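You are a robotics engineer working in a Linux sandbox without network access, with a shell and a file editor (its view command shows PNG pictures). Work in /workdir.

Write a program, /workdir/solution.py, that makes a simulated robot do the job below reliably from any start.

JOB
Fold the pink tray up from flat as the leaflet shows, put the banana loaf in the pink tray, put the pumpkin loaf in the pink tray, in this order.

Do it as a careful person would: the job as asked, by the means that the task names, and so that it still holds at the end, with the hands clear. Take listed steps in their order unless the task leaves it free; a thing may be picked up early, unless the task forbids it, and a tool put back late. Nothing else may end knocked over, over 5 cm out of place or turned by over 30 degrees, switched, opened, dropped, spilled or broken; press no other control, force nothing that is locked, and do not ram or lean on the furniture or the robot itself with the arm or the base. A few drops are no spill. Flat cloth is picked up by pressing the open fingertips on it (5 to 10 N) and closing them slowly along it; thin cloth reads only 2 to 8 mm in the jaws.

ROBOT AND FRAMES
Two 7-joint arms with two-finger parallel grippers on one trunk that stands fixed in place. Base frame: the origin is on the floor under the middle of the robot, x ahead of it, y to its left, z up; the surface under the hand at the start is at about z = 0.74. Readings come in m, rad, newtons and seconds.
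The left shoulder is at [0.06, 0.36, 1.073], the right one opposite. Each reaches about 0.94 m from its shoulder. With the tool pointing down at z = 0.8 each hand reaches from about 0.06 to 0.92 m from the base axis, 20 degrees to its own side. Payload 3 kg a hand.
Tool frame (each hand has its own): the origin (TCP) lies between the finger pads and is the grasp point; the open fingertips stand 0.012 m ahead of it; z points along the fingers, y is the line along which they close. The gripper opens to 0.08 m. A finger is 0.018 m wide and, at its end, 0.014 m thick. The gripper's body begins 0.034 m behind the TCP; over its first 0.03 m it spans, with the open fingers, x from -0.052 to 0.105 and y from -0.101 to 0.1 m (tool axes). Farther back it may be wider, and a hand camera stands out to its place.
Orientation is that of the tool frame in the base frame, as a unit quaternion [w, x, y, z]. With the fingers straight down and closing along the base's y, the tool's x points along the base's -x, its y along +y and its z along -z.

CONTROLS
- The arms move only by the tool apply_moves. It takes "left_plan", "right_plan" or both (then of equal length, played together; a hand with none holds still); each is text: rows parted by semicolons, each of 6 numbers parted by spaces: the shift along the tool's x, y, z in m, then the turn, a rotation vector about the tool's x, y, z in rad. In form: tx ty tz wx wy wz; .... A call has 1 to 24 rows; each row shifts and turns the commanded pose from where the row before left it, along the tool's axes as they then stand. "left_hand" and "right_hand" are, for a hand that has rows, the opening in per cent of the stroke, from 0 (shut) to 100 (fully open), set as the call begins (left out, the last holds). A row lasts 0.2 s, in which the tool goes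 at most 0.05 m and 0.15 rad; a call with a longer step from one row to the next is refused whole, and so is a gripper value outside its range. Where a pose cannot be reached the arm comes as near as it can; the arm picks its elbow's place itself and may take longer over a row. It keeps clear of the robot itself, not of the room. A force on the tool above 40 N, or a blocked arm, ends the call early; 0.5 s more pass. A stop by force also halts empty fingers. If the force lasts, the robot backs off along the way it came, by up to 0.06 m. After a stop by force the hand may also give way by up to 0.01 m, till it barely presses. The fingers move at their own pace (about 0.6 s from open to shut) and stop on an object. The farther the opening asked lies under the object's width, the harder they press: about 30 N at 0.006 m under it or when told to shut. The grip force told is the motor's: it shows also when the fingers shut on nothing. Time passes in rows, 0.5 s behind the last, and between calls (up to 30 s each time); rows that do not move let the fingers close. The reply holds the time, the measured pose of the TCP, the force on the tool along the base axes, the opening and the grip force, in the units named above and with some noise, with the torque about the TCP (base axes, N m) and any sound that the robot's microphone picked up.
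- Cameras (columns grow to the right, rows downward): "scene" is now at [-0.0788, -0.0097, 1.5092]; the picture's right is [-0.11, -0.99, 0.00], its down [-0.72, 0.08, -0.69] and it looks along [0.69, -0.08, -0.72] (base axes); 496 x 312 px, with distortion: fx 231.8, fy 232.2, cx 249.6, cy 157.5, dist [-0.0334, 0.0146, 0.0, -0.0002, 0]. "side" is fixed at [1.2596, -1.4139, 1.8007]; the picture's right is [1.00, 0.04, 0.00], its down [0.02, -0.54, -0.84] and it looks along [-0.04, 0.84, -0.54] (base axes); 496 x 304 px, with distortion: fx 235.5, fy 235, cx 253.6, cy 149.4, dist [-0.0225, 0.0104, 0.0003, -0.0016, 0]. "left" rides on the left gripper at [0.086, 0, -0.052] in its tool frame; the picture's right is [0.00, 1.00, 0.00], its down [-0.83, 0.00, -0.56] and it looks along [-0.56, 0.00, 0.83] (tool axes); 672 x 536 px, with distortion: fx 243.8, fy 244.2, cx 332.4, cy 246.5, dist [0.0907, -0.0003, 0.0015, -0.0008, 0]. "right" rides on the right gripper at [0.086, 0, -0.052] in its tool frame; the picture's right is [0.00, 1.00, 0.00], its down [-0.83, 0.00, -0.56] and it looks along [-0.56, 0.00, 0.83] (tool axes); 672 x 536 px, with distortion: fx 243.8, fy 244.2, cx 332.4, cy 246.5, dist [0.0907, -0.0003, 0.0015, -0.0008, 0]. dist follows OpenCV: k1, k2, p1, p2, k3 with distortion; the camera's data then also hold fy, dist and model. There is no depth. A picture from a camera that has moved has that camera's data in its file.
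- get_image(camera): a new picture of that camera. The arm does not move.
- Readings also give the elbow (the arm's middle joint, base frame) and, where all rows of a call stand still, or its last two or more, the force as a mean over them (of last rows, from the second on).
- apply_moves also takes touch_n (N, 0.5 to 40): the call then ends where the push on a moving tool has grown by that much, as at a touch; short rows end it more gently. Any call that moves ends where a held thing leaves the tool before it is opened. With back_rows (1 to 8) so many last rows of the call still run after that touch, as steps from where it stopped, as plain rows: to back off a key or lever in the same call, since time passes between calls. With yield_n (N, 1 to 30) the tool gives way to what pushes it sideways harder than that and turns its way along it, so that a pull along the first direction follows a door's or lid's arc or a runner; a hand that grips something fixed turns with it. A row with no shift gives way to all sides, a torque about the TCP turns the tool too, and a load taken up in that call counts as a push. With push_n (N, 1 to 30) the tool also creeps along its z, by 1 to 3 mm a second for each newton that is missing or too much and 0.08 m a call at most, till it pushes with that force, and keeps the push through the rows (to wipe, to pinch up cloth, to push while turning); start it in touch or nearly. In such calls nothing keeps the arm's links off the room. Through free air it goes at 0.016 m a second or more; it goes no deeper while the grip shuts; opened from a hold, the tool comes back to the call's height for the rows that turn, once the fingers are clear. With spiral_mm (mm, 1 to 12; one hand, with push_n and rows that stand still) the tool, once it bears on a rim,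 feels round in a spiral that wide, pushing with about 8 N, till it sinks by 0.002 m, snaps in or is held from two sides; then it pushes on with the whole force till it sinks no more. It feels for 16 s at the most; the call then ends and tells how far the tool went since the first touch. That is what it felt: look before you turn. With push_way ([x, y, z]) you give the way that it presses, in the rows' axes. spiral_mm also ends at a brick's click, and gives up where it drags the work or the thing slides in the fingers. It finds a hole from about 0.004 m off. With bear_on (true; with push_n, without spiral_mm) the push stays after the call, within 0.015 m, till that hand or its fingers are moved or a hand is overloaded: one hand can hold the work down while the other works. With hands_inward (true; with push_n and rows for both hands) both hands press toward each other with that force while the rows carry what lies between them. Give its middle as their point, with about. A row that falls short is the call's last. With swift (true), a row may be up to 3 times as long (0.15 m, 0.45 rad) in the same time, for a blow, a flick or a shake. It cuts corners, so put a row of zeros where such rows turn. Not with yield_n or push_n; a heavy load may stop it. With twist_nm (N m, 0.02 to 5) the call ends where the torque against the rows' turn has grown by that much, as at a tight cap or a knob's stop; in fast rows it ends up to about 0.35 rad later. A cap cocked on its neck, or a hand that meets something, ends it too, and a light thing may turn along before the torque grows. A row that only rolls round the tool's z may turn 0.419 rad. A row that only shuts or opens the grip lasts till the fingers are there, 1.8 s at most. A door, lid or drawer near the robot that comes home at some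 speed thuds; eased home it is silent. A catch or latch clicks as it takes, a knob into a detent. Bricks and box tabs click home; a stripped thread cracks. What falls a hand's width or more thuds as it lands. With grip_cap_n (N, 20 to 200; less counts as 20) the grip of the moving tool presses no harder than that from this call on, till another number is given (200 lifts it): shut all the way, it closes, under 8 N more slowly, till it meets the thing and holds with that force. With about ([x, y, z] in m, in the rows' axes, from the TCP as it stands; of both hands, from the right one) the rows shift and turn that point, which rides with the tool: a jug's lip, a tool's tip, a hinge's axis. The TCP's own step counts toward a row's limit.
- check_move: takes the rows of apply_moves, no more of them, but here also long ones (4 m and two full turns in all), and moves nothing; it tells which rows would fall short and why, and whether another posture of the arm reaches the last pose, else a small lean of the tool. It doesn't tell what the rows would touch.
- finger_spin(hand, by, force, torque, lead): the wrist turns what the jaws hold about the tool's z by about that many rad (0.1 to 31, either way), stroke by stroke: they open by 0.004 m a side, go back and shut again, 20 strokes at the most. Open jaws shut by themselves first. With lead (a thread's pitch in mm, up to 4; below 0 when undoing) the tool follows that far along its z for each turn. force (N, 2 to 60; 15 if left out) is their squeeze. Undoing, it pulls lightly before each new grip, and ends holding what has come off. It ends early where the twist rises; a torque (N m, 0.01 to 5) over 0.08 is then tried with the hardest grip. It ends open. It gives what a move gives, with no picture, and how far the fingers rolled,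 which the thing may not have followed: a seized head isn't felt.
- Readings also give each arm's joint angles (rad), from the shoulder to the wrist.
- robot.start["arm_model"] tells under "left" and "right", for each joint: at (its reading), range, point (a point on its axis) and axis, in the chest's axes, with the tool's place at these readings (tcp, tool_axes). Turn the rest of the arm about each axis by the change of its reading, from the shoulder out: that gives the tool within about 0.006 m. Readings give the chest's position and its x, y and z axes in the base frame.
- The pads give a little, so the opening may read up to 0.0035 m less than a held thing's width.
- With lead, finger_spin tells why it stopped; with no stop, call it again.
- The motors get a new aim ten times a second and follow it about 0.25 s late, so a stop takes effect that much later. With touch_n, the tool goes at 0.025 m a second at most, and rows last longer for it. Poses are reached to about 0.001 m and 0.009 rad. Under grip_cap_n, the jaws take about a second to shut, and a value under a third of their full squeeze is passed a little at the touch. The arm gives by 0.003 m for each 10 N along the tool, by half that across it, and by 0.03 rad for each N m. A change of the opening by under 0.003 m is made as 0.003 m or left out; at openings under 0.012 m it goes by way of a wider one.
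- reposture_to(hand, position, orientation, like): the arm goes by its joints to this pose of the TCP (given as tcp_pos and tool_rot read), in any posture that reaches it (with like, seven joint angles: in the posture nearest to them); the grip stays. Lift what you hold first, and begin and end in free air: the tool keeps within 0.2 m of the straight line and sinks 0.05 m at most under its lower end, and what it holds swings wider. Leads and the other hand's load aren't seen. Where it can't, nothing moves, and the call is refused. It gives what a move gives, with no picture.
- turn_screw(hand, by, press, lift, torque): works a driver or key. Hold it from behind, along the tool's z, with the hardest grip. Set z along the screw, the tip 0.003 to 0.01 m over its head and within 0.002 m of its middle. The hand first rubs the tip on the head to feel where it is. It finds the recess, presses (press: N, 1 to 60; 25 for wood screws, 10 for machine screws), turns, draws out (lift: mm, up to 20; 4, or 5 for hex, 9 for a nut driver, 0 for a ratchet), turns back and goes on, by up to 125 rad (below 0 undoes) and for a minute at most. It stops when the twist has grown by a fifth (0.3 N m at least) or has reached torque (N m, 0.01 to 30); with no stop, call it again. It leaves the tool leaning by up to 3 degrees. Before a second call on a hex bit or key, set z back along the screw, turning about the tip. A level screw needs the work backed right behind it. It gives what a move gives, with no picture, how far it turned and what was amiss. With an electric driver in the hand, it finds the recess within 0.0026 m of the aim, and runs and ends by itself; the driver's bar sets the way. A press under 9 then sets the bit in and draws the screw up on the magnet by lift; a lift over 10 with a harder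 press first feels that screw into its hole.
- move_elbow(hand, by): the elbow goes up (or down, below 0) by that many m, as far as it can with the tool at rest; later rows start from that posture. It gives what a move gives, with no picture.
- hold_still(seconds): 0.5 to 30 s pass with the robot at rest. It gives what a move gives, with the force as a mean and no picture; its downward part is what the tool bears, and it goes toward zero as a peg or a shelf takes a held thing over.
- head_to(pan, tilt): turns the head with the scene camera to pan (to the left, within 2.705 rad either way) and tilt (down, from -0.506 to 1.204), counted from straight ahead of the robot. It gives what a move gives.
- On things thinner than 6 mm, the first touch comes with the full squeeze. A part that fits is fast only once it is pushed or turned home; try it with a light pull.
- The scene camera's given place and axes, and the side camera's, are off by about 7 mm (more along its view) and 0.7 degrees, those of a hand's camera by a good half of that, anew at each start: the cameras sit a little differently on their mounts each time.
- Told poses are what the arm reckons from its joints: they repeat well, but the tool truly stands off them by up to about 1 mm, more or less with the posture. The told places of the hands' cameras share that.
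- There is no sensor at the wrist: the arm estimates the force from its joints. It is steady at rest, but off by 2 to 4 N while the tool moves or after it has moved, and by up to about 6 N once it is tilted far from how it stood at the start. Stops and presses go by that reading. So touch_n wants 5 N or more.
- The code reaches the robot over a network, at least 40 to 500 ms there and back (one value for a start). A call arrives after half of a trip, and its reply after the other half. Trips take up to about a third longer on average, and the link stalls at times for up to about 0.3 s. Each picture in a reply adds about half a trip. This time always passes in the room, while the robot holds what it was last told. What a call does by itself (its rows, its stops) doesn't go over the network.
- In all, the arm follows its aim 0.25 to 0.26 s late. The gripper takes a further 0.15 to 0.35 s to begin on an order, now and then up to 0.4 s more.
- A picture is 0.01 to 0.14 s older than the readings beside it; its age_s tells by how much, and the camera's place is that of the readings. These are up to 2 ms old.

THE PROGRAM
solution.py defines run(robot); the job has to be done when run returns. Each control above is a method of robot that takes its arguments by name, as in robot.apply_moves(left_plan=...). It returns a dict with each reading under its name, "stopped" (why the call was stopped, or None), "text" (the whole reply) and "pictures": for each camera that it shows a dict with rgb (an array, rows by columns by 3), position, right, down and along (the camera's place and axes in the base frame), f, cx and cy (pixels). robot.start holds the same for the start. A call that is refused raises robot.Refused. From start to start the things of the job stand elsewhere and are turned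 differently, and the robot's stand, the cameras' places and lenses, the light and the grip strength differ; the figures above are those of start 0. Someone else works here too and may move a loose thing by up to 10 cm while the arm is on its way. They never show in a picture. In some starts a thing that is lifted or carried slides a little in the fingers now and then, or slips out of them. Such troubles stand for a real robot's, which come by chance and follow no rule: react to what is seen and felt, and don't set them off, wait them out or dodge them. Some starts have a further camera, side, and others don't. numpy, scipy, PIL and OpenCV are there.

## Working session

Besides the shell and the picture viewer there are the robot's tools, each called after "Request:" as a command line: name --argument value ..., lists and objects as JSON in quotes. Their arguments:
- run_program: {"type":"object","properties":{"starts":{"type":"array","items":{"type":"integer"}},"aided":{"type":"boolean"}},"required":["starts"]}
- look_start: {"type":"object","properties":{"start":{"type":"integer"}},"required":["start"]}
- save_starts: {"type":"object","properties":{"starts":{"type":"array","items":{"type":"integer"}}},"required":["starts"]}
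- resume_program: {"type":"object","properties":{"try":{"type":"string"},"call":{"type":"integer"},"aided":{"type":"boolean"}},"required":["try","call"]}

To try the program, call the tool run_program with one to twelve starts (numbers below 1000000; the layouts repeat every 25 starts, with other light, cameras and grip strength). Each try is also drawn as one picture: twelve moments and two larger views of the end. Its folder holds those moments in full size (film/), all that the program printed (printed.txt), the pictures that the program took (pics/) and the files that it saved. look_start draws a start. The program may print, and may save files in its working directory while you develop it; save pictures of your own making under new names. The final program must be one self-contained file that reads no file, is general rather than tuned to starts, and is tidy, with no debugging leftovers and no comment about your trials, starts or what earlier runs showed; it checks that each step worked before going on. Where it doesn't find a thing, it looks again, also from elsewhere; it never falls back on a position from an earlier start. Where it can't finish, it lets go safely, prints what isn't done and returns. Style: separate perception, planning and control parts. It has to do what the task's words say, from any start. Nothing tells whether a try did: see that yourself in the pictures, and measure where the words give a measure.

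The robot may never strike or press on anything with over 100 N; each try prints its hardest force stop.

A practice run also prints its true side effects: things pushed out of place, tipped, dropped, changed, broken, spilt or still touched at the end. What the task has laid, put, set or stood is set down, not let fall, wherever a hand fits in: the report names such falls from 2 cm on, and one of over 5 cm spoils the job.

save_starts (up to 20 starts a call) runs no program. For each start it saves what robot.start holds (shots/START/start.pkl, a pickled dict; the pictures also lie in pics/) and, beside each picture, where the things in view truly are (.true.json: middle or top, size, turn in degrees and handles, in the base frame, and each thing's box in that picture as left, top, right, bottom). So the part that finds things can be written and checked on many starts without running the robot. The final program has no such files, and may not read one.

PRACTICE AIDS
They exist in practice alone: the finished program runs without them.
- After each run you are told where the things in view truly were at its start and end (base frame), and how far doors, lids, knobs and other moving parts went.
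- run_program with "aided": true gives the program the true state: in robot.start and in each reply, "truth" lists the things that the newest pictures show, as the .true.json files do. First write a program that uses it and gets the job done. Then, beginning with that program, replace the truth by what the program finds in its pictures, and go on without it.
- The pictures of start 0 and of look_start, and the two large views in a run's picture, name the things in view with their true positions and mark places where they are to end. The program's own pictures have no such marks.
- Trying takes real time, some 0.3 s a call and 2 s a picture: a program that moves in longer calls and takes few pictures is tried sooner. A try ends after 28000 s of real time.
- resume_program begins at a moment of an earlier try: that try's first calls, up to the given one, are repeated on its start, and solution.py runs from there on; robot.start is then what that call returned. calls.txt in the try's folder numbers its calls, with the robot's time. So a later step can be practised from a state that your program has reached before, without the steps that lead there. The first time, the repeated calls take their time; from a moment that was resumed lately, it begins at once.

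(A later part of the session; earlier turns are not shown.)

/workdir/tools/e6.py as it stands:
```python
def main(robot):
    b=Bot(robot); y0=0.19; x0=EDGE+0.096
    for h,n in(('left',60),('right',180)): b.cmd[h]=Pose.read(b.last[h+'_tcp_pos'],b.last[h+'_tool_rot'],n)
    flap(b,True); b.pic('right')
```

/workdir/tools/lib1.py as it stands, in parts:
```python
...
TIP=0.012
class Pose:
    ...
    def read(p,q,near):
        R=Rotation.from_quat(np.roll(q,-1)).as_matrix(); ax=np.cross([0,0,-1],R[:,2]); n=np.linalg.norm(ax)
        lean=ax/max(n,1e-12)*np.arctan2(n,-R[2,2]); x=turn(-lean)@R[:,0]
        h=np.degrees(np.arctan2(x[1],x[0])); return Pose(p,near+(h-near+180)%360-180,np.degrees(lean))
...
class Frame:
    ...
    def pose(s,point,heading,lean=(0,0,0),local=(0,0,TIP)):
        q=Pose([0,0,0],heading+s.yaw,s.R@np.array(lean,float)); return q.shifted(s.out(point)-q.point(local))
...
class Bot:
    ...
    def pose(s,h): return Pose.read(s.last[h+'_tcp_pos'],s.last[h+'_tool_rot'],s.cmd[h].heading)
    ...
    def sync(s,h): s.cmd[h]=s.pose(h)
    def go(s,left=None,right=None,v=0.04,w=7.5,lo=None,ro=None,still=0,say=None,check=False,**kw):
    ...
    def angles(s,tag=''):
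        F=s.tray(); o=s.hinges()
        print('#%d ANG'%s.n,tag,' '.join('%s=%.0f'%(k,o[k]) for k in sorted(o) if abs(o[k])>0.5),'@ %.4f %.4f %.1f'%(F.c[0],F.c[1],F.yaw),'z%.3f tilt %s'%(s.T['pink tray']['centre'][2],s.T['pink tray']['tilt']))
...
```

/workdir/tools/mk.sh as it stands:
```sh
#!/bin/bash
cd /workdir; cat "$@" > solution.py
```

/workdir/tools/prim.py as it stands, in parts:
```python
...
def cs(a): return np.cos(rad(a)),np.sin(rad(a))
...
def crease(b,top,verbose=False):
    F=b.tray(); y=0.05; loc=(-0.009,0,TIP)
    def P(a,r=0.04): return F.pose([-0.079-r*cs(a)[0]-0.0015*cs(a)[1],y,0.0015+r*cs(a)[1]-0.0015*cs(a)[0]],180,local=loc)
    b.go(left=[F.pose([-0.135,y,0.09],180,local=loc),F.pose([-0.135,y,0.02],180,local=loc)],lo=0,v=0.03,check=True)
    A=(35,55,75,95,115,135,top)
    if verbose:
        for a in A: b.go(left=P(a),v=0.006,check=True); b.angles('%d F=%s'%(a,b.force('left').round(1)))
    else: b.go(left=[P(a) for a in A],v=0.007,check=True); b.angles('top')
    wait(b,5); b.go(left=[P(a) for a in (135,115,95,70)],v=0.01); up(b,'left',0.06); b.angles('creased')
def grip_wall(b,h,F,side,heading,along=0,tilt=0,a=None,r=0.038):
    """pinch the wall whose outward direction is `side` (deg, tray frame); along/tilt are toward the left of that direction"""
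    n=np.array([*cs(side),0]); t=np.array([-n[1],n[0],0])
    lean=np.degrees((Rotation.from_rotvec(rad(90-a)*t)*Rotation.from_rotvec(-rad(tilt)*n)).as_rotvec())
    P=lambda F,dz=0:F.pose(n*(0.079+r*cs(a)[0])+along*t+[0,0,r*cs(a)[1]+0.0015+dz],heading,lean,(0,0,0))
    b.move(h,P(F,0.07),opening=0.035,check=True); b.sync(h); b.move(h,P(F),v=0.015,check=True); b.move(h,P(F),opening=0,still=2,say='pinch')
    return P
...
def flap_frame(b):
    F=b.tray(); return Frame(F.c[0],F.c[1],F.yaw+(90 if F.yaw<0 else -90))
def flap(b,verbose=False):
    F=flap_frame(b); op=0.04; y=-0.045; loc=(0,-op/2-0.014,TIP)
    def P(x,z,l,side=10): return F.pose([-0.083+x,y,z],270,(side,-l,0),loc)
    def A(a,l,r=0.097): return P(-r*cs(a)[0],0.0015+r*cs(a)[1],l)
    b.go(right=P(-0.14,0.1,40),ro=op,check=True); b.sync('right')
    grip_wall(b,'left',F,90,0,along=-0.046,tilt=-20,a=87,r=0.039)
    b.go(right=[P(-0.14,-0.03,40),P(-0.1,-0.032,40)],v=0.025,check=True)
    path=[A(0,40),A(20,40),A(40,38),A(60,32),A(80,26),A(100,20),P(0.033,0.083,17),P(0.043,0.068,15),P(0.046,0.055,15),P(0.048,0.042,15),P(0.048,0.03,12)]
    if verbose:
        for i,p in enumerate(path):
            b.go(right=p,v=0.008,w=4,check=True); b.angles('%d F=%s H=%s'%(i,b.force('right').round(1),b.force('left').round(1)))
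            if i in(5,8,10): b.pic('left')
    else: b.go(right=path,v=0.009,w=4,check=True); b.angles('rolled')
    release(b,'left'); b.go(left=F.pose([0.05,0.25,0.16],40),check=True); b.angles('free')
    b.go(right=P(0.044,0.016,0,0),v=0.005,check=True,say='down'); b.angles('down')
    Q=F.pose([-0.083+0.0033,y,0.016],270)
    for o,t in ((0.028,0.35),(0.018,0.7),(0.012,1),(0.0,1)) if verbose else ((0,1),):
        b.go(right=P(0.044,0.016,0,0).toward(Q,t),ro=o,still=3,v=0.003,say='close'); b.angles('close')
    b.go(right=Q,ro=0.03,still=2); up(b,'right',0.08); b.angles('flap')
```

View /workdir/runs/022_start0/film.png

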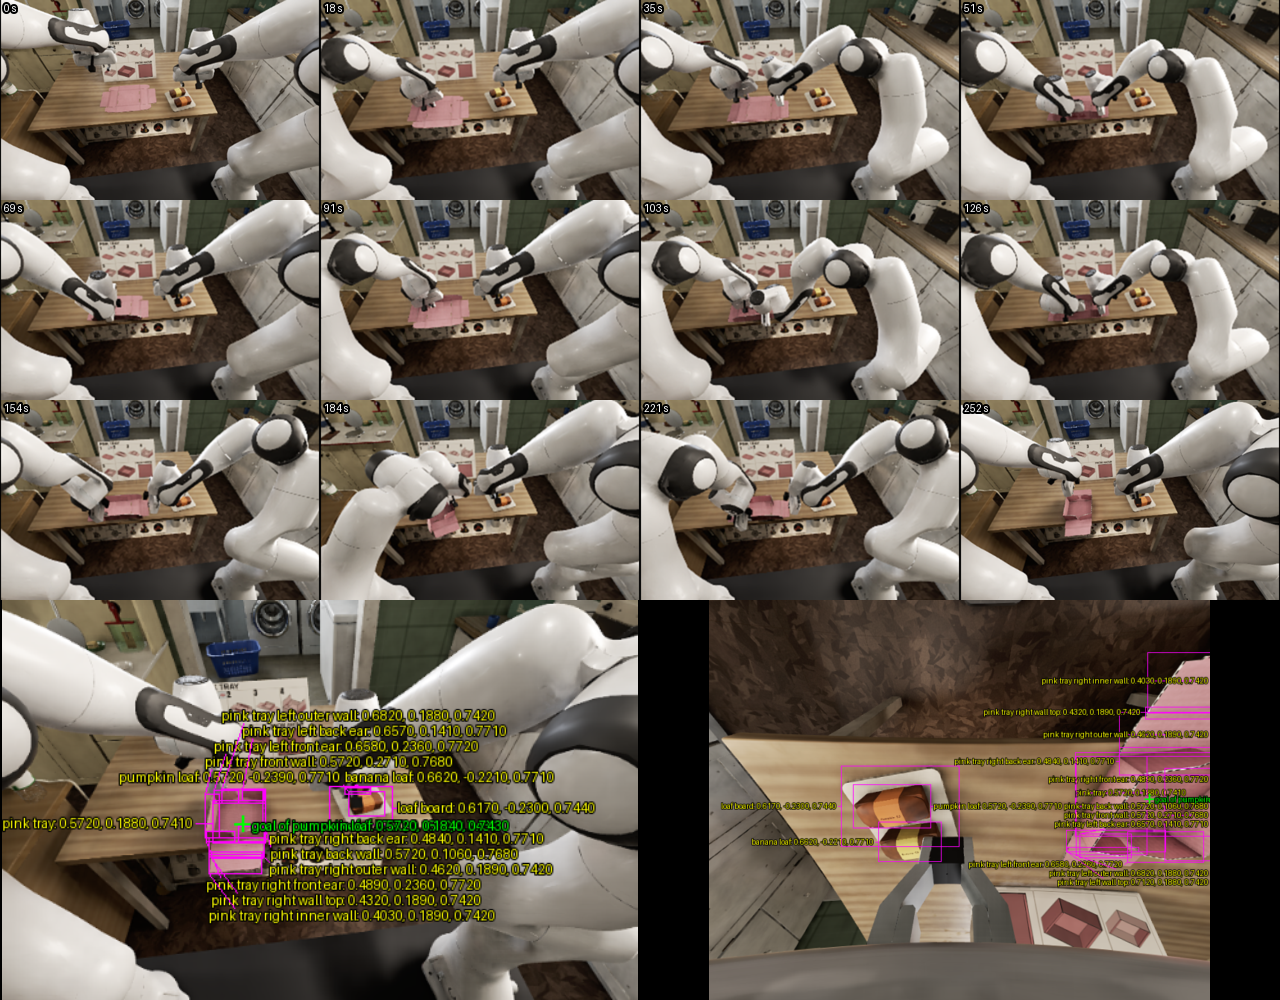

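Request:
resume_program --try "022_start0" --call 165 --aided true

```text
start 0: the program ran to its end; ended at 262 s after 8 calls; force stops 0; side effects: sale tray front is still touched; picture: runs/023_start0/film.png
truly, at the start (base frame, m): pink tray middle [0.682, 0.131, 0.741], turned -91.0 degrees; banana loaf middle [0.662, -0.221, 0.771], turned 102.0 degrees; pink tray inside top [0.686, 0.131, 0.743], turned -91.0 degrees; pumpkin loaf middle [0.572, -0.239, 0.771], turned 102.0 degrees; loaf board middle [0.617, -0.23, 0.744], turned 102.0 degrees; pink tray left front ear middle [0.58, 0.248, 0.741], turned to 0.0 degrees (shut 90.0, open 0.0); pink tray left outer wall middle [0.684, 0.241, 0.741], turned to 0.0 degrees (shut 90.0, open 0.0); pink tray left wall top middle [0.684, 0.271, 0.741], turned to 0.0 degrees (shut 90.0, open 0.0); pink tray left inner wall middle [0.685, 0.3, 0.741], turned to 0.0 degrees (shut 90.0, open 0.0); pink tray front wall middle [0.577, 0.132, 0.741], turned to 0.0 degrees (shut 90.0, open 0.0); pink tray left back ear middle [0.788, 0.245, 0.741], turned to 0.0 degrees (shut 90.0, open 0.0); pink tray right front ear middle [0.577, 0.017, 0.741], turned to 0.0 degrees (shut 90.0, open 0.0); pink tray back wall middle [0.788, 0.129, 0.741], turned to -0.0 degrees (shut 90.0, open 0.0); pink tray right inner wall middle [0.68, -0.038, 0.741], turned to 0.0 degrees (shut 90.0, open 0.0); pink tray right outer wall middle [0.681, 0.021, 0.741], turned to 0.0 degrees (shut 90.0, open 0.0); pink tray right wall top middle [0.681, -0.009, 0.741], turned to 0.0 degrees (shut 90.0, open 0.0)
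truly, at the end (base frame, m): pink tray middle [0.572, 0.188, 0.742], turned 180.0 degrees; banana loaf middle [0.662, -0.221, 0.771], turned 102.0 degrees; pink tray inside top [0.572, 0.184, 0.743], turned 180.0 degrees; pumpkin loaf middle [0.572, -0.239, 0.771], turned 102.0 degrees; pink tray front wall middle [0.573, 0.268, 0.768], turned to 87.1 degrees (shut 90.0, open 0.0); pink tray left front ear middle [0.658, 0.233, 0.769], turned to 80.6 degrees (shut 90.0, open 0.0); pink tray left outer wall middle [0.682, 0.187, 0.742], turned to 0.1 degrees (shut 90.0, open 0.0); pink tray left wall top middle [0.712, 0.187, 0.742], turned to -0.2 degrees (shut 90.0, open 0.0); pink tray right inner wall middle [0.403, 0.188, 0.742], turned to 0.2 degrees (shut 90.0, open 0.0); pink tray right front ear middle [0.489, 0.233, 0.769], turned to 85.0 degrees (shut 90.0, open 0.0); pink tray left back ear middle [0.657, 0.14, 0.771], turned to 82.2 degrees (shut 90.0, open 0.0); pink tray right wall top middle [0.433, 0.188, 0.742], turned to -0.2 degrees (shut 90.0, open 0.0); pink tray left inner wall middle [0.742, 0.187, 0.742], turned to 0.2 degrees (shut 90.0, open 0.0); pink tray back wall middle [0.572, 0.105, 0.768], turned to 82.1 degrees (shut 90.0, open 0.0); pink tray right outer wall middle [0.462, 0.188, 0.742], turned to 0.0 degrees (shut 90.0, open 0.0); pink tray right back ear middle [0.484, 0.14, 0.771], turned to 76.6 degrees (shut 90.0, open 0.0)
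truly, parts that move: pink tray left front ear turns from 90 (shut) to 0 (open) degrees: 0 at the start, -0.9 to 159.3 on the way, 80.6 at the end; pink tray left outer wall turns from 90 (shut) to 0 (open) degrees: 0 at the start, 0 to 0.2 on the way, 0.1 at the end; pink tray left wall top turns from 90 (shut) to 0 (open) degrees: 0 at the start, -0.3 to 0 on the way, -0.2 at the end; pink tray left inner wall turns from 90 (shut) to 0 (open) degrees: 0 at the start, 0 to 0.3 on the way, 0.2 at the end; pink tray front wall turns from 90 (shut) to 0 (open) degrees: 0 at the start, 0 to 87.1 on the way, 87.1 at the end; pink tray left back ear turns from 90 (shut) to 0 (open) degrees: 0 at the start, -10.4 to 162.6 on the way, 82.2 at the end; pink tray right front ear turns from 90 (shut) to 0 (open) degrees: 0 at the start, -7.8 to 166.8 on the way, 85 at the end; pink tray back wall turns from 90 (shut) to 0 (open) degrees: -0 at the start, -0 to 83.6 on the way, 82.1 at the end
#7 pinch t=261.8 l p=[0.6179 0.2692 0.7802] err=[-0.1  0.2 -0.2] F=[-0.1  0.   0.1] op=0.0029/30 
CHECK right hand would fall short: row 6 (row 6: the arm would meet the robot's body; short by 0.022 m and 0.0 rad; another posture of the arm reaches the last pose)
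abort
```

```bash
cd /workdir; python3 - <<'EOF'
s=open('/workdir/tools/prim.py').read()
a=s.index("    F=flap_frame(b); op=0.04"); c=s.index("    if verbose:\n        for i,p in enumerate(path)")
s=s[:a]+'''    F=flap_frame(b); op=0.04; y=-0.045; lead=(0,-op/2-0.014,TIP); trail=(0,op/2,TIP)
    def P(x,z,l,side=10,loc=lead): return F.pose([-0.083+x,y,z],270,(side,-l,0),loc)
    def A(a,l,r=0.097,loc=lead): return P(-r*cs(a)[0],0.0015+r*cs(a)[1],l,loc=loc)
    b.go(right=P(-0.128,0.1,28,loc=trail),ro=op,check=True); b.sync('right')
    grip_wall(b,'left',F,90,0,along=-0.046,tilt=-20,a=87,r=0.039)
    b.go(right=[P(-0.128,0.01,28,loc=trail),P(-0.118,-0.006,28,loc=trail),P(-0.104,-0.014,28,loc=trail)],v=0.015,check=True); b.angles('under')
    b.go(right=[A(a,l,0.1,trail) for a,l in((0,28),(20,28),(40,28),(60,25),(80,20),(90,20))],v=0.012,check=True); b.angles('scoop')
    b.go(right=[A(a,20,0.1,trail) for a in(65,40)]+[P(-0.105,0.065,20,loc=trail),P(-0.105,0.115,20,loc=trail)],v=0.025,check=True); b.angles('scooped')
    b.go(right=[P(-0.1,0.125,20),P(-0.1,0.055,20)],v=0.03,check=True)
    path=[A(35,20),A(50,20),A(65,20),A(80,20),A(100,20),P(0.033,0.083,17),P(0.043,0.068,15),P(0.046,0.055,15),P(0.048,0.042,15),P(0.048,0.03,12)]
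'''+s[c:]
s=s.replace("if i in(5,8,10)","if i in(5,7,9)")
open('/workdir/tools/prim.py','w').write(s)
EOF
tools/mk.sh tools/lib1.py tools/prim.py tools/e6.py
```

```text
(no output)
```

Request:
resume_program --try "022_start0" --call 165 --aided true

```text
start 0: the program ran to its end; ended at 304 s after 51 calls; force stops 0; side effects: none; picture: runs/024_start0/film.png
truly, at the start (base frame, m): pink tray middle [0.682, 0.131, 0.741], turned -91.0 degrees; banana loaf middle [0.662, -0.221, 0.771], turned 102.0 degrees; pink tray inside top [0.686, 0.131, 0.743], turned -91.0 degrees; pumpkin loaf middle [0.572, -0.239, 0.771], turned 102.0 degrees; loaf board middle [0.617, -0.23, 0.744], turned 102.0 degrees; pink tray left front ear middle [0.58, 0.248, 0.741], turned to 0.0 degrees (shut 90.0, open 0.0); pink tray left outer wall middle [0.684, 0.241, 0.741], turned to 0.0 degrees (shut 90.0, open 0.0); pink tray left wall top middle [0.684, 0.271, 0.741], turned to 0.0 degrees (shut 90.0, open 0.0); pink tray left inner wall middle [0.685, 0.3, 0.741], turned to 0.0 degrees (shut 90.0, open 0.0); pink tray front wall middle [0.577, 0.132, 0.741], turned to 0.0 degrees (shut 90.0, open 0.0); pink tray left back ear middle [0.788, 0.245, 0.741], turned to 0.0 degrees (shut 90.0, open 0.0); pink tray right front ear middle [0.577, 0.017, 0.741], turned to 0.0 degrees (shut 90.0, open 0.0); pink tray back wall middle [0.788, 0.129, 0.741], turned to -0.0 degrees (shut 90.0, open 0.0); pink tray right inner wall middle [0.68, -0.038, 0.741], turned to 0.0 degrees (shut 90.0, open 0.0); pink tray right outer wall middle [0.681, 0.021, 0.741], turned to 0.0 degrees (shut 90.0, open 0.0); pink tray right wall top middle [0.681, -0.009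, 0.741], turned to 0.0 degrees (shut 90.0, open 0.0)
truly, at the end (base frame, m): pink tray middle [0.571, 0.188, 0.741], turned 180.0 degrees; banana loaf middle [0.662, -0.221, 0.771], turned 102.0 degrees; pink tray inside top [0.571, 0.184, 0.743], turned 180.0 degrees; pumpkin loaf middle [0.572, -0.239, 0.771], turned 102.0 degrees; pink tray right wall top middle [0.491, 0.188, 0.796], turned to 69.8 degrees (shut 90.0, open 0.0); pink tray right back ear middle [0.491, 0.143, 0.769], turned to 89.7 degrees (shut 90.0, open 0.0); pink tray right inner wall middle [0.495, 0.188, 0.771], turned to 108.7 degrees (shut 90.0, open 0.0); pink tray right outer wall middle [0.487, 0.188, 0.768], turned to 89.8 degrees (shut 90.0, open 0.0); pink tray back wall middle [0.571, 0.107, 0.768], turned to 86.1 degrees (shut 90.0, open 0.0); pink tray right front ear middle [0.491, 0.234, 0.77], turned to 89.6 degrees (shut 90.0, open 0.0); pink tray front wall middle [0.571, 0.269, 0.768], turned to 84.5 degrees (shut 90.0, open 0.0); pink tray left back ear middle [0.656, 0.142, 0.769], turned to 81.8 degrees (shut 90.0, open 0.0); pink tray left front ear middle [0.657, 0.234, 0.77], turned to 80.2 degrees (shut 90.0, open 0.0); pink tray left outer wall middle [0.681, 0.187, 0.742], turned to 0.1 degrees (shut 90.0, open 0.0); pink tray left wall top middle [0.711, 0.187, 0.742], turned to -0.2 degrees (shut 90.0, open 0.0); pink tray left inner wall middle [0.74, 0.187, 0.742], turned to 0.2 degrees (shut 90.0, open 0.0)
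truly, parts that move: pink tray left front ear turns from 90 (shut) to 0 (open) degrees: 0 at the start, 0 to 80.7 on the way, 80.2 at the end; pink tray left outer wall turns from 90 (shut) to 0 (open) degrees: 0 at the start, 0 to 0.5 on the way, 0.1 at the end; pink tray left wall top turns from 90 (shut) to 0 (open) degrees: 0 at the start, -0.2 to 0 on the way, -0.2 at the end; pink tray left inner wall turns from 90 (shut) to 0 (open) degrees: 0 at the start, 0 to 0.2 on the way, 0.2 at the end; pink tray front wall turns from 90 (shut) to 0 (open) degrees: 0 at the start, 0 to 87.5 on the way, 84.5 at the end; pink tray left back ear turns from 90 (shut) to 0 (open) degrees: 0 at the start, 0 to 82.3 on the way, 81.8 at the end; pink tray right front ear turns from 90 (shut) to 0 (open) degrees: 0 at the start, 0 to 90.9 on the way, 89.6 at the end; pink tray back wall turns from 90 (shut) to 0 (open) degrees: -0 at the start, -0 to 86.7 on the way, 86.1 at the end
=78 BL=82 BR=77 F=87 FL=81 FR=85 R1=40 R2=1 R3=1 @ 0.5740 0.1880 -89.0 z0.742 tilt 0
#19 ANG 1 F=[ 0.7  0.  -2. ] H=[ 1.6  0.6 -0.7] B=77 BL=82 BR=78 F=87 FL=81 FR=86 R1=52 R2=2 R3=1 @ 0.5730 0.1880 -89.0 z0.742 tilt 0
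#21 ANG 2 F=[-1.2  0.4 -1.7] H=[ 1.9  1.4 -0.9] B=77 BL=82 BR=82 F=87 FL=81 FR=87 R1=63 R2=3 R3=2 @ 0.5730 0.1880 -89.0 z0.742 tilt 0
#23 ANG 3 F=[-0.3 -0.4 -1.4] H=[ 2.3  0.8 -0.4] B=77 BL=82 BR=86 F=87 FL=81 FR=88 R1=77 R2=4 R3=3 @ 0.5740 0.1880 -89.0 z0.742 tilt 0
#25 ANG 4 F=[-2.4 -1.5 -1.9] H=[ 4.1  1.3 -0.2] B=77 BL=82 BR=91 F=87 FL=81 FR=90 R1=90 R2=10 R3=8 @ 0.5750 0.1880 -89.0 z0.742 tilt 0
#27 ANG 5 F=[-2.5 -1.2  1. ] H=[ 2.8  1.9 -0.3] B=77 BL=82 BR=94 F=87 FL=81 FR=91 R1=91 R2=35 R3=13 @ 0.5750 0.1880 -89.0 z0.742 tilt 0
#30 ANG 6 F=[-2.  -1.4  3.3] H=[2.8 1.3 0. ] B=80 BL=82 BR=96 F=87 FL=81 FR=91 R1=91 R2=61 R3=13 @ 0.5740 0.1870 -89.0 z0.742 tilt 0
#32 ANG 7 F=[-0.7 -0.3  2.3] H=[ 3.1  1.5 -0.1] B=85 BL=82 BR=94 F=87 FL=81 FR=91 R1=90 R2=89 R3=11 @ 0.5740 0.1880 -89.0 z0.742 tilt 0
#35 ANG 8 F=[ 1.5 -1.   3.9] H=[ 2.5  1.  -0.1] B=87 BL=82 BR=93 F=87 FL=81 FR=91 R1=90 R2=99 R3=19 @ 0.5740 0.1870 -89.0 z0.742 tilt 0
#37 ANG 9 F=[ 1.5 -0.5  0.9] H=[1.2 0.  0.2] B=87 BL=82 BR=92 F=87 FL=81 FR=90 R1=90 R2=99 R3=36 @ 0.5730 0.1880 -90.0 z0.742 tilt 0
#42 ANG free B=87 BL=82 BR=90 F=87 FL=81 FR=90 R1=90 R2=99 R3=34 @ 0.5700 0.1870 -90.0 z0.741 tilt 0
#44 down t=292.1 r p=[0.4979 0.1429 0.769 ] err=[-1.1 -0.1  1. ] F=[-0.3 -0.7  1.6] op=0.0405/1 
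#44 ANG down B=87 BL=90 BR=80 F=87 FL=90 FR=82 L1=90 L2=99 L3=41 @ 0.5630 0.1870 89.0 z0.741 tilt 0
#45 close t=294.1 r p=[0.4961 0.1428 0.7685] err=[-0.6 -0.2  0.5] F=[-0.5 -1.  -0.7] op=0.0275/3 
#45 ANG close B=87 BL=82 BR=90 F=87 FL=80 FR=90 R1=90 R2=99 R3=55 @ 0.5670 0.1880 -90.0 z0.741 tilt 0
#46 close t=296.0 r p=[0.494  0.1424 0.769 ] err=[-0.3 -0.6  1. ] F=[-0.3 -1.8  0.9] op=0.0216/15 
#46 ANG close B=86 BL=82 BR=90 F=85 FL=80 FR=90 R1=89 R2=91 R3=71 @ 0.5680 0.1880 -90.0 z0.742 tilt 0
#47 close t=297.9 r p=[0.4915 0.143  0.7692] err=[-0.8 -0.   1.2] F=[-0.8 -1.2  2.2] op=0.0152/16 
#47 ANG close B=86 BL=82 BR=90 F=84 FL=80 FR=90 R1=90 R2=73 R3=97 @ 0.5680 0.1880 -90.0 z0.741 tilt 0
#48 close t=300.0 r p=[0.4917 0.1426 0.7691] err=[-0.6 -0.4  1.1] F=[-0.9 -2.8  4. ] op=0.0092/30 
#48 ANG close B=86 BL=82 BR=90 F=84 FL=80 FR=90 R1=90 R2=71 R3=109 @ 0.5720 0.1880 -90.0 z0.742 tilt 0
#50 ANG flap B=86 BL=82 BR=90 F=84 FL=80 FR=90 R1=90 R2=70 R3=109 @ 0.5710 0.1880 -90.0 z0.741 tilt 0
```

```bash
cd /workdir && cat tools/lib1.py && cat tools/prim.py && cat tools/e6.py && ls runs/024_start0 runs/024_start0/pics
```

```text
import numpy as np, cv2, time, pickle
from scipy.spatial.transform import Rotation
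np.set_printoptions(precision=4, suppress=True, linewidth=170)
rad=np.radians
def turn(v): return Rotation.from_rotvec(v).as_matrix()
def about_z(deg): return turn([0,0,rad(deg)])
FORWARD=np.diag([1.,-1.,-1.])
TIP=0.012
class Pose:
    """TCP place, heading of the camera side (deg, continuous) and lean (rotation vector, deg)"""
    def __init__(s,p,heading,lean=(0,0,0)):
        s.p=np.array(p,float); s.heading=float(heading); s.lean=np.array(lean,float)
        s.R=turn(rad(s.lean))@about_z(s.heading)@FORWARD
    @staticmethod
    def read(p,q,near):
        R=Rotation.from_quat(np.roll(q,-1)).as_matrix(); ax=np.cross([0,0,-1],R[:,2]); n=np.linalg.norm(ax)
        lean=ax/max(n,1e-12)*np.arctan2(n,-R[2,2]); x=turn(-lean)@R[:,0]
        h=np.degrees(np.arctan2(x[1],x[0])); return Pose(p,near+(h-near+180)%360-180,np.degrees(lean))
    def toward(s,o,t): return Pose(s.p+(o.p-s.p)*t,s.heading+(o.heading-s.heading)*t,s.lean+(o.lean-s.lean)*t)
    def shifted(s,d): return Pose(s.p+d,s.heading,s.lean)
    def point(s,local): return s.p+s.R@np.array(local,float)
class Frame:
    def __init__(s,x,y,yaw,z=0.74):
        s.c=np.array([x,y,z]); s.yaw=yaw; s.R=about_z(yaw)
    def out(s,p): return s.c+s.R@np.array(p,float)
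    def into(s,p): return s.R.T@(np.array(p)-s.c)
    def pose(s,point,heading,lean=(0,0,0),local=(0,0,TIP)):
        q=Pose([0,0,0],heading+s.yaw,s.R@np.array(lean,float)); return q.shifted(s.out(point)-q.point(local))
class Abort(Exception): pass
class Bot:
    def __init__(s,robot):
        s.r=robot; s.last=robot.start; s.T={}; s.cmd={}; s.n=0; s.flip=None
        s.note(robot.start)
        for h in('left','right'):
            q=s.last[h+'_joint angles']; p=s.last[h+'_tcp_pos']
            az=np.degrees(np.arctan2(p[1]-(0.36 if h=='left' else -0.36),p[0]-0.06))
            s.cmd[h]=Pose.read(p,s.last[h+'_tool_rot'],180+az-np.degrees(q[6])*JS[h]+JO[h])
    def note(s,rep):
        if 'time_s' in rep:
            s.last=rep
            for l in rep['text'].split('\n'):
                if not l.startswith(('time_s','left_','right_','chest','head pan','left joints allow','right joints allow','stopped in row','stops so far')): print('   NOTE',s.n,l[:250])
        t=rep.get('truth')
        if t is not None:
            if isinstance(t,dict): t=t.get('things',[])
            for x in t: s.T[x['name']]=x
    def pose(s,h): return Pose.read(s.last[h+'_tcp_pos'],s.last[h+'_tool_rot'],s.cmd[h].heading)
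    def force(s,h): return np.array(s.last[h+'_force'])
    def sync(s,h): s.cmd[h]=s.pose(h)
    def go(s,left=None,right=None,v=0.04,w=7.5,lo=None,ro=None,still=0,say=None,check=False,**kw):
        W={h:(x if isinstance(x,list) else [x]) for h,x in(('left',left),('right',right)) if x is not None}
        seq={h:[s.cmd[h]] for h in W}
        for k in range(max(len(x) for x in W.values())):
            leg={h:(seq[h][-1],W[h][min(k,len(W[h])-1)]) for h in W}
            n=max(1,int(np.ceil(max(max(np.linalg.norm(b.p-a.p)/v,np.hypot(b.heading-a.heading,np.linalg.norm(b.lean-a.lean))/w) for a,b in leg.values())-1e-6)))
            for h,(a,b) in leg.items(): seq[h]+=[a.toward(b,i/n) for i in range(1,n+1)]
        for h in W: seq[h]=seq[h][1:]+[seq[h][-1]]*still
        for a in range(0,len(seq[h]),24):
            args=dict(kw); end={}
            for h in W:
                rows=[];c=s.cmd[h]
                for q in seq[h][a:a+24]:
                    rows.append(' '.join('%.6f'%x for x in np.r_[c.R.T@(q.p-c.p),Rotation.from_matrix(c.R.T@q.R).as_rotvec()])); c=q
                args[h+'_plan']='; '.join(rows); end[h]=c
                o=lo if h=='left' else ro
                if o is not None: args[h+'_hand']=o/0.08*100
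            if check:
                c=s.r.check_move(**{k:x for k,x in args.items() if k.endswith('_plan')}); s.n+=1
                if 'would fall short' in c['text']: print('CHECK',c['text'][:400]); raise Abort
            rep=s.r.apply_moves(**args); s.n+=1; s.note(rep); s.cmd.update(end)
            if 'out of reach' in rep['text']: raise Abort
            if rep['stopped']:
                for h in s.cmd: s.sync(h)
                if 'as much as was asked' not in rep['stopped']: print('   STOP',rep['stopped'][:160]); raise Abort
                break
        if say is not None: s.say(say,list(W))
        return rep
    def move(s,h,poses,opening=None,**kw): return s.go(**{h:poses,h[0]+'o':opening},**kw)
    def say(s,tag,hs=('left','right')):
        for h in hs:
            p=s.pose(h)
            print('#%d %s t=%.1f %s p=%s err=%s F=%s op=%.4f/%.0f'%(s.n,tag,s.last['time_s'],h[0],p.p,np.round((p.p-s.cmd[h].p)*1e3,1),np.round(s.force(h),1),s.last[h+'_opening'],s.last[h+'_finger_force']), s.last.get('sound',''))
    def pic(s,c):
        rep=s.r.get_image(camera=c); s.n+=1; s.note(rep); return rep['pictures'][c]
    def tray(s):
        t=s.T['pink tray']; c=t['centre']
        a=s.T.get('pink tray front wall') or s.T.get('pink tray back wall')
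        y=t['yaw']
        y=(y-90+90)%180-90
        return Frame(c[0],c[1],y)
    def hinges(s):
        """angles keyed by where the part is now: F/B walls, FL.. ears, L1..3/R1..3"""
        F=s.tray(); o={}
        for n,t in s.T.items():
            if 'pivot' not in t: continue
            p=F.into(t['pivot']); fb='F' if p[0]<0 else 'B'; lr='L' if p[1]>0 else 'R'
            k=fb+lr if n.endswith('ear') else lr+'1' if 'outer' in n else lr+'2' if 'top' in n else lr+'3' if 'inner' in n else fb
            o[k]=t['now']
        return o
    def angles(s,tag=''):
        F=s.tray(); o=s.hinges()
        print('#%d ANG'%s.n,tag,' '.join('%s=%.0f'%(k,o[k]) for k in sorted(o) if abs(o[k])>0.5),'@ %.4f %.4f %.1f'%(F.c[0],F.c[1],F.yaw),'z%.3f tilt %s'%(s.T['pink tray']['centre'][2],s.T['pink tray']['tilt']))
JS={'left':1,'right':1}; JO={'left':0,'right':0}
def run(robot):
    try: main(robot)
    except Abort: print('abort')
EDGE=0.475
def touch(b,h,F,pt,heading,lean=(0,0,0),local=(0,0,TIP),op=None,high=0.09):
    b.move(h,F.pose([pt[0],pt[1],high],heading,lean,local),opening=op,check=True); b.move(h,F.pose([pt[0],pt[1],0.016],heading,lean,local),still=2,v=0.025,check=True)
    b.move(h,F.pose([pt[0],pt[1],-0.005],heading,lean,local),v=0.002,touch_n=5)
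def up(b,h,dz=0.09):
    b.move(h,b.cmd[h].shifted([0,0,dz]),v=0.025)
def park(b,h,F):
    s=1 if h=='left' else -1
    b.move(h,Pose([0.45,F.c[1]+s*0.33,0.95],180))
def drag(b,x,y):
    F=b.tray(); touch(b,'left',F,[0,0],180-F.yaw,(8,-10,0),op=0)
    p=b.cmd['left'].shifted([0,0,-0.003]); b.go(left=p,v=0.002)
    for i in range(2):
        F=b.tray(); p=p.shifted([x-F.c[0],y-F.c[1],0]); b.go(left=p,v=0.006)
    up(b,'left'); b.angles('dragged')
def J(b,h): return np.round(b.last[h+'_joint angles'],1).tolist()
def hold_floor(b,F,x=0.02,y=0.05):
    touch(b,'left',F,[x,y],180,(-20,6,0),local=(0,0.014,TIP),op=0)
    b.go(left=b.cmd['left'].shifted([0,0,-0.011]),v=0.003,say='hold')
def cs(a): return np.cos(rad(a)),np.sin(rad(a))
def wait(b,t): b.note(b.r.hold_still(seconds=t)); b.n+=1
def scoop(b):
    F=b.tray(); y=-0.062; op=0.05; loc=(0,op/2,TIP); L=28
    def P(a,lean,r=0.04): return F.pose([-0.079-r*cs(a)[0],y,0.0015+r*cs(a)[1]],270,(0,-lean,0),loc)
    hold_floor(b,F)
    b.go(right=F.pose([-0.16,y,0.08],270,(0,-L,0),loc),ro=op,check=True)
    b.go(right=[F.pose([-0.16,y,-0.018],270,(0,-L,0),loc),F.pose([-0.12,y,-0.022],270,(0,-L,0),loc)],v=0.02,check=True)
    b.go(right=[P(a,L) for a in (0,20,40,60,80,95)],v=0.008,w=5,check=True); b.angles('scoop')
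    b.go(right=[P(70,L),P(45,L),F.pose([-0.15,y,0.03],270,(0,-L,0),loc)],v=0.012)
    b.go(right=F.pose([-0.1,-0.2,0.14],270),left=b.cmd['left'].shifted([0,0.02,0.1])); b.angles('scooped')
def hold_flap(b,F):
    touch(b,'right',F,[0,-0.165],270,(-10,0,0),op=0.08)
    b.go(right=b.cmd['right'].shifted([0,0,-0.011]),v=0.003,say='hold')
def crease(b,top,verbose=False):
    F=b.tray(); y=0.05; loc=(-0.009,0,TIP)
    def P(a,r=0.04): return F.pose([-0.079-r*cs(a)[0]-0.0015*cs(a)[1],y,0.0015+r*cs(a)[1]-0.0015*cs(a)[0]],180,local=loc)
    b.go(left=[F.pose([-0.135,y,0.09],180,local=loc),F.pose([-0.135,y,0.02],180,local=loc)],lo=0,v=0.03,check=True)
    A=(35,55,75,95,115,135,top)
    if verbose:
        for a in A: b.go(left=P(a),v=0.006,check=True); b.angles('%d F=%s'%(a,b.force('left').round(1)))
    else: b.go(left=[P(a) for a in A],v=0.007,check=True); b.angles('top')
    wait(b,5); b.go(left=[P(a) for a in (135,115,95,70)],v=0.01); up(b,'left',0.06); b.angles('creased')
def grip_wall(b,h,F,side,heading,along=0,tilt=0,a=None,r=0.038):
    """pinch the wall whose outward direction is `side` (deg, tray frame); along/tilt are toward the left of that direction"""
    n=np.array([*cs(side),0]); t=np.array([-n[1],n[0],0])
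    lean=np.degrees((Rotation.from_rotvec(rad(90-a)*t)*Rotation.from_rotvec(-rad(tilt)*n)).as_rotvec())
    P=lambda F,dz=0:F.pose(n*(0.079+r*cs(a)[0])+along*t+[0,0,r*cs(a)[1]+0.0015+dz],heading,lean,(0,0,0))
    b.move(h,P(F,0.07),opening=0.035,check=True); b.sync(h); b.move(h,P(F),v=0.015,check=True); b.move(h,P(F),opening=0,still=2,say='pinch')
    return P
def release(b,h):
    b.move(h,b.cmd[h],opening=0.03,still=2); up(b,h,0.07)
def ear(b,s,top=160,w=82):
    """front ear on side s (+1 left)"""
    W,H=('left','right') if s>0 else ('right','left'); F=b.tray()
    b.move(W,F.pose([-0.1,s*0.2,0.13],180-90*s,(-20*s,0,0)),opening=0)
    grip_wall(b,H,F,180,180+90*s,along=s*0.05,tilt=s*20,a=w)
    hinge=np.array([-(0.079+0.035/np.tan(rad(w))),s*0.079])
    def P(e,z=0.028,r=0.048):
        c,n=cs(e); u=np.array([n,s*c]); o=np.array([-c,s*n])
        return F.pose([*(hinge+r*u+(0.016*abs(c)+0.009*abs(n)+0.0015)*o),z],180-90*s,(-20*s,0,0))
    b.move(W,[P(-40,0.085),P(-40)],v=0.03,check=True)
    b.move(W,[P(e) for e in np.linspace(-20,top,9)],v=0.011,check=True); b.angles('ear top F=%s'%b.force(W).round(1))
    b.move(W,[P(e) for e in (140,115,90,65)]+[P(65,0.085)],v=0.015); release(b,H); b.angles('ear')
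def carry(b,P,F,G):
    n=int(abs(G.yaw-F.yaw)/10)+1
    b.go(left=[P(Frame(*(F.c+(G.c-F.c)*t)[:2],F.yaw+(G.yaw-F.yaw)*t),0.001) for t in np.linspace(0,1,n+1)],v=0.012,w=6,check=True)
    b.go(left=P(G),lo=0.03,still=2); up(b,'left',0.07); b.angles('rotated')
def rotate(b,yaw,x,y,heading=90):
    F=b.tray(); P=grip_wall(b,'left',F,180,heading,a=b.hinges()['F']); carry(b,P,F,Frame(x,y,yaw))
def flap_frame(b):
    F=b.tray(); return Frame(F.c[0],F.c[1],F.yaw+(90 if F.yaw<0 else -90))
def flap(b,verbose=False):
    F=flap_frame(b); op=0.04; y=-0.045; lead=(0,-op/2-0.014,TIP); trail=(0,op/2,TIP)
    def P(x,z,l,side=10,loc=lead): return F.pose([-0.083+x,y,z],270,(side,-l,0),loc)
    def A(a,l,r=0.097,loc=lead): return P(-r*cs(a)[0],0.0015+r*cs(a)[1],l,loc=loc)
    b.go(right=P(-0.128,0.1,28,loc=trail),ro=op,check=True); b.sync('right')
    grip_wall(b,'left',F,90,0,along=-0.046,tilt=-20,a=87,r=0.039)
    b.go(right=[P(-0.128,0.01,28,loc=trail),P(-0.118,-0.006,28,loc=trail),P(-0.104,-0.014,28,loc=trail)],v=0.015,check=True); b.angles('under')
    b.go(right=[A(a,l,0.1,trail) for a,l in((0,28),(20,28),(40,28),(60,25),(80,20),(90,20))],v=0.012,check=True); b.angles('scoop')
    b.go(right=[A(a,20,0.1,trail) for a in(65,40)]+[P(-0.105,0.065,20,loc=trail),P(-0.105,0.115,20,loc=trail)],v=0.025,check=True); b.angles('scooped')
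    b.go(right=[P(-0.1,0.125,20),P(-0.1,0.055,20)],v=0.03,check=True)
    path=[A(35,20),A(50,20),A(65,20),A(80,20),A(100,20),P(0.033,0.083,17),P(0.043,0.068,15),P(0.046,0.055,15),P(0.048,0.042,15),P(0.048,0.03,12)]
    if verbose:
        for i,p in enumerate(path):
            b.go(right=p,v=0.008,w=4,check=True); b.angles('%d F=%s H=%s'%(i,b.force('right').round(1),b.force('left').round(1)))
            if i in(5,7,9): b.pic('left')
    else: b.go(right=path,v=0.009,w=4,check=True); b.angles('rolled')
    release(b,'left'); b.go(left=F.pose([0.05,0.25,0.16],40),check=True); b.angles('free')
    b.go(right=P(0.044,0.016,0,0),v=0.005,check=True,say='down'); b.angles('down')
    Q=F.pose([-0.083+0.0033,y,0.016],270)
    for o,t in ((0.028,0.35),(0.018,0.7),(0.012,1),(0.0,1)) if verbose else ((0,1),):
        b.go(right=P(0.044,0.016,0,0).toward(Q,t),ro=o,still=3,v=0.003,say='close'); b.angles('close')
    b.go(right=Q,ro=0.03,still=2); up(b,'right',0.08); b.angles('flap')
def main(robot):
    b=Bot(robot); y0=0.19; x0=EDGE+0.096
    for h,n in(('left',60),('right',180)): b.cmd[h]=Pose.read(b.last[h+'_tcp_pos'],b.last[h+'_tool_rot'],n)
    flap(b,True); b.pic('right')
runs/024_start0:
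calls.txt
film
film.png
pics
printed.txt
solution.py

runs/024_start0/pics:
230_left.json
230_left.png
235_left.json
235_left.png
240_left.json
240_left.png
254_right.json
254_right.png
```

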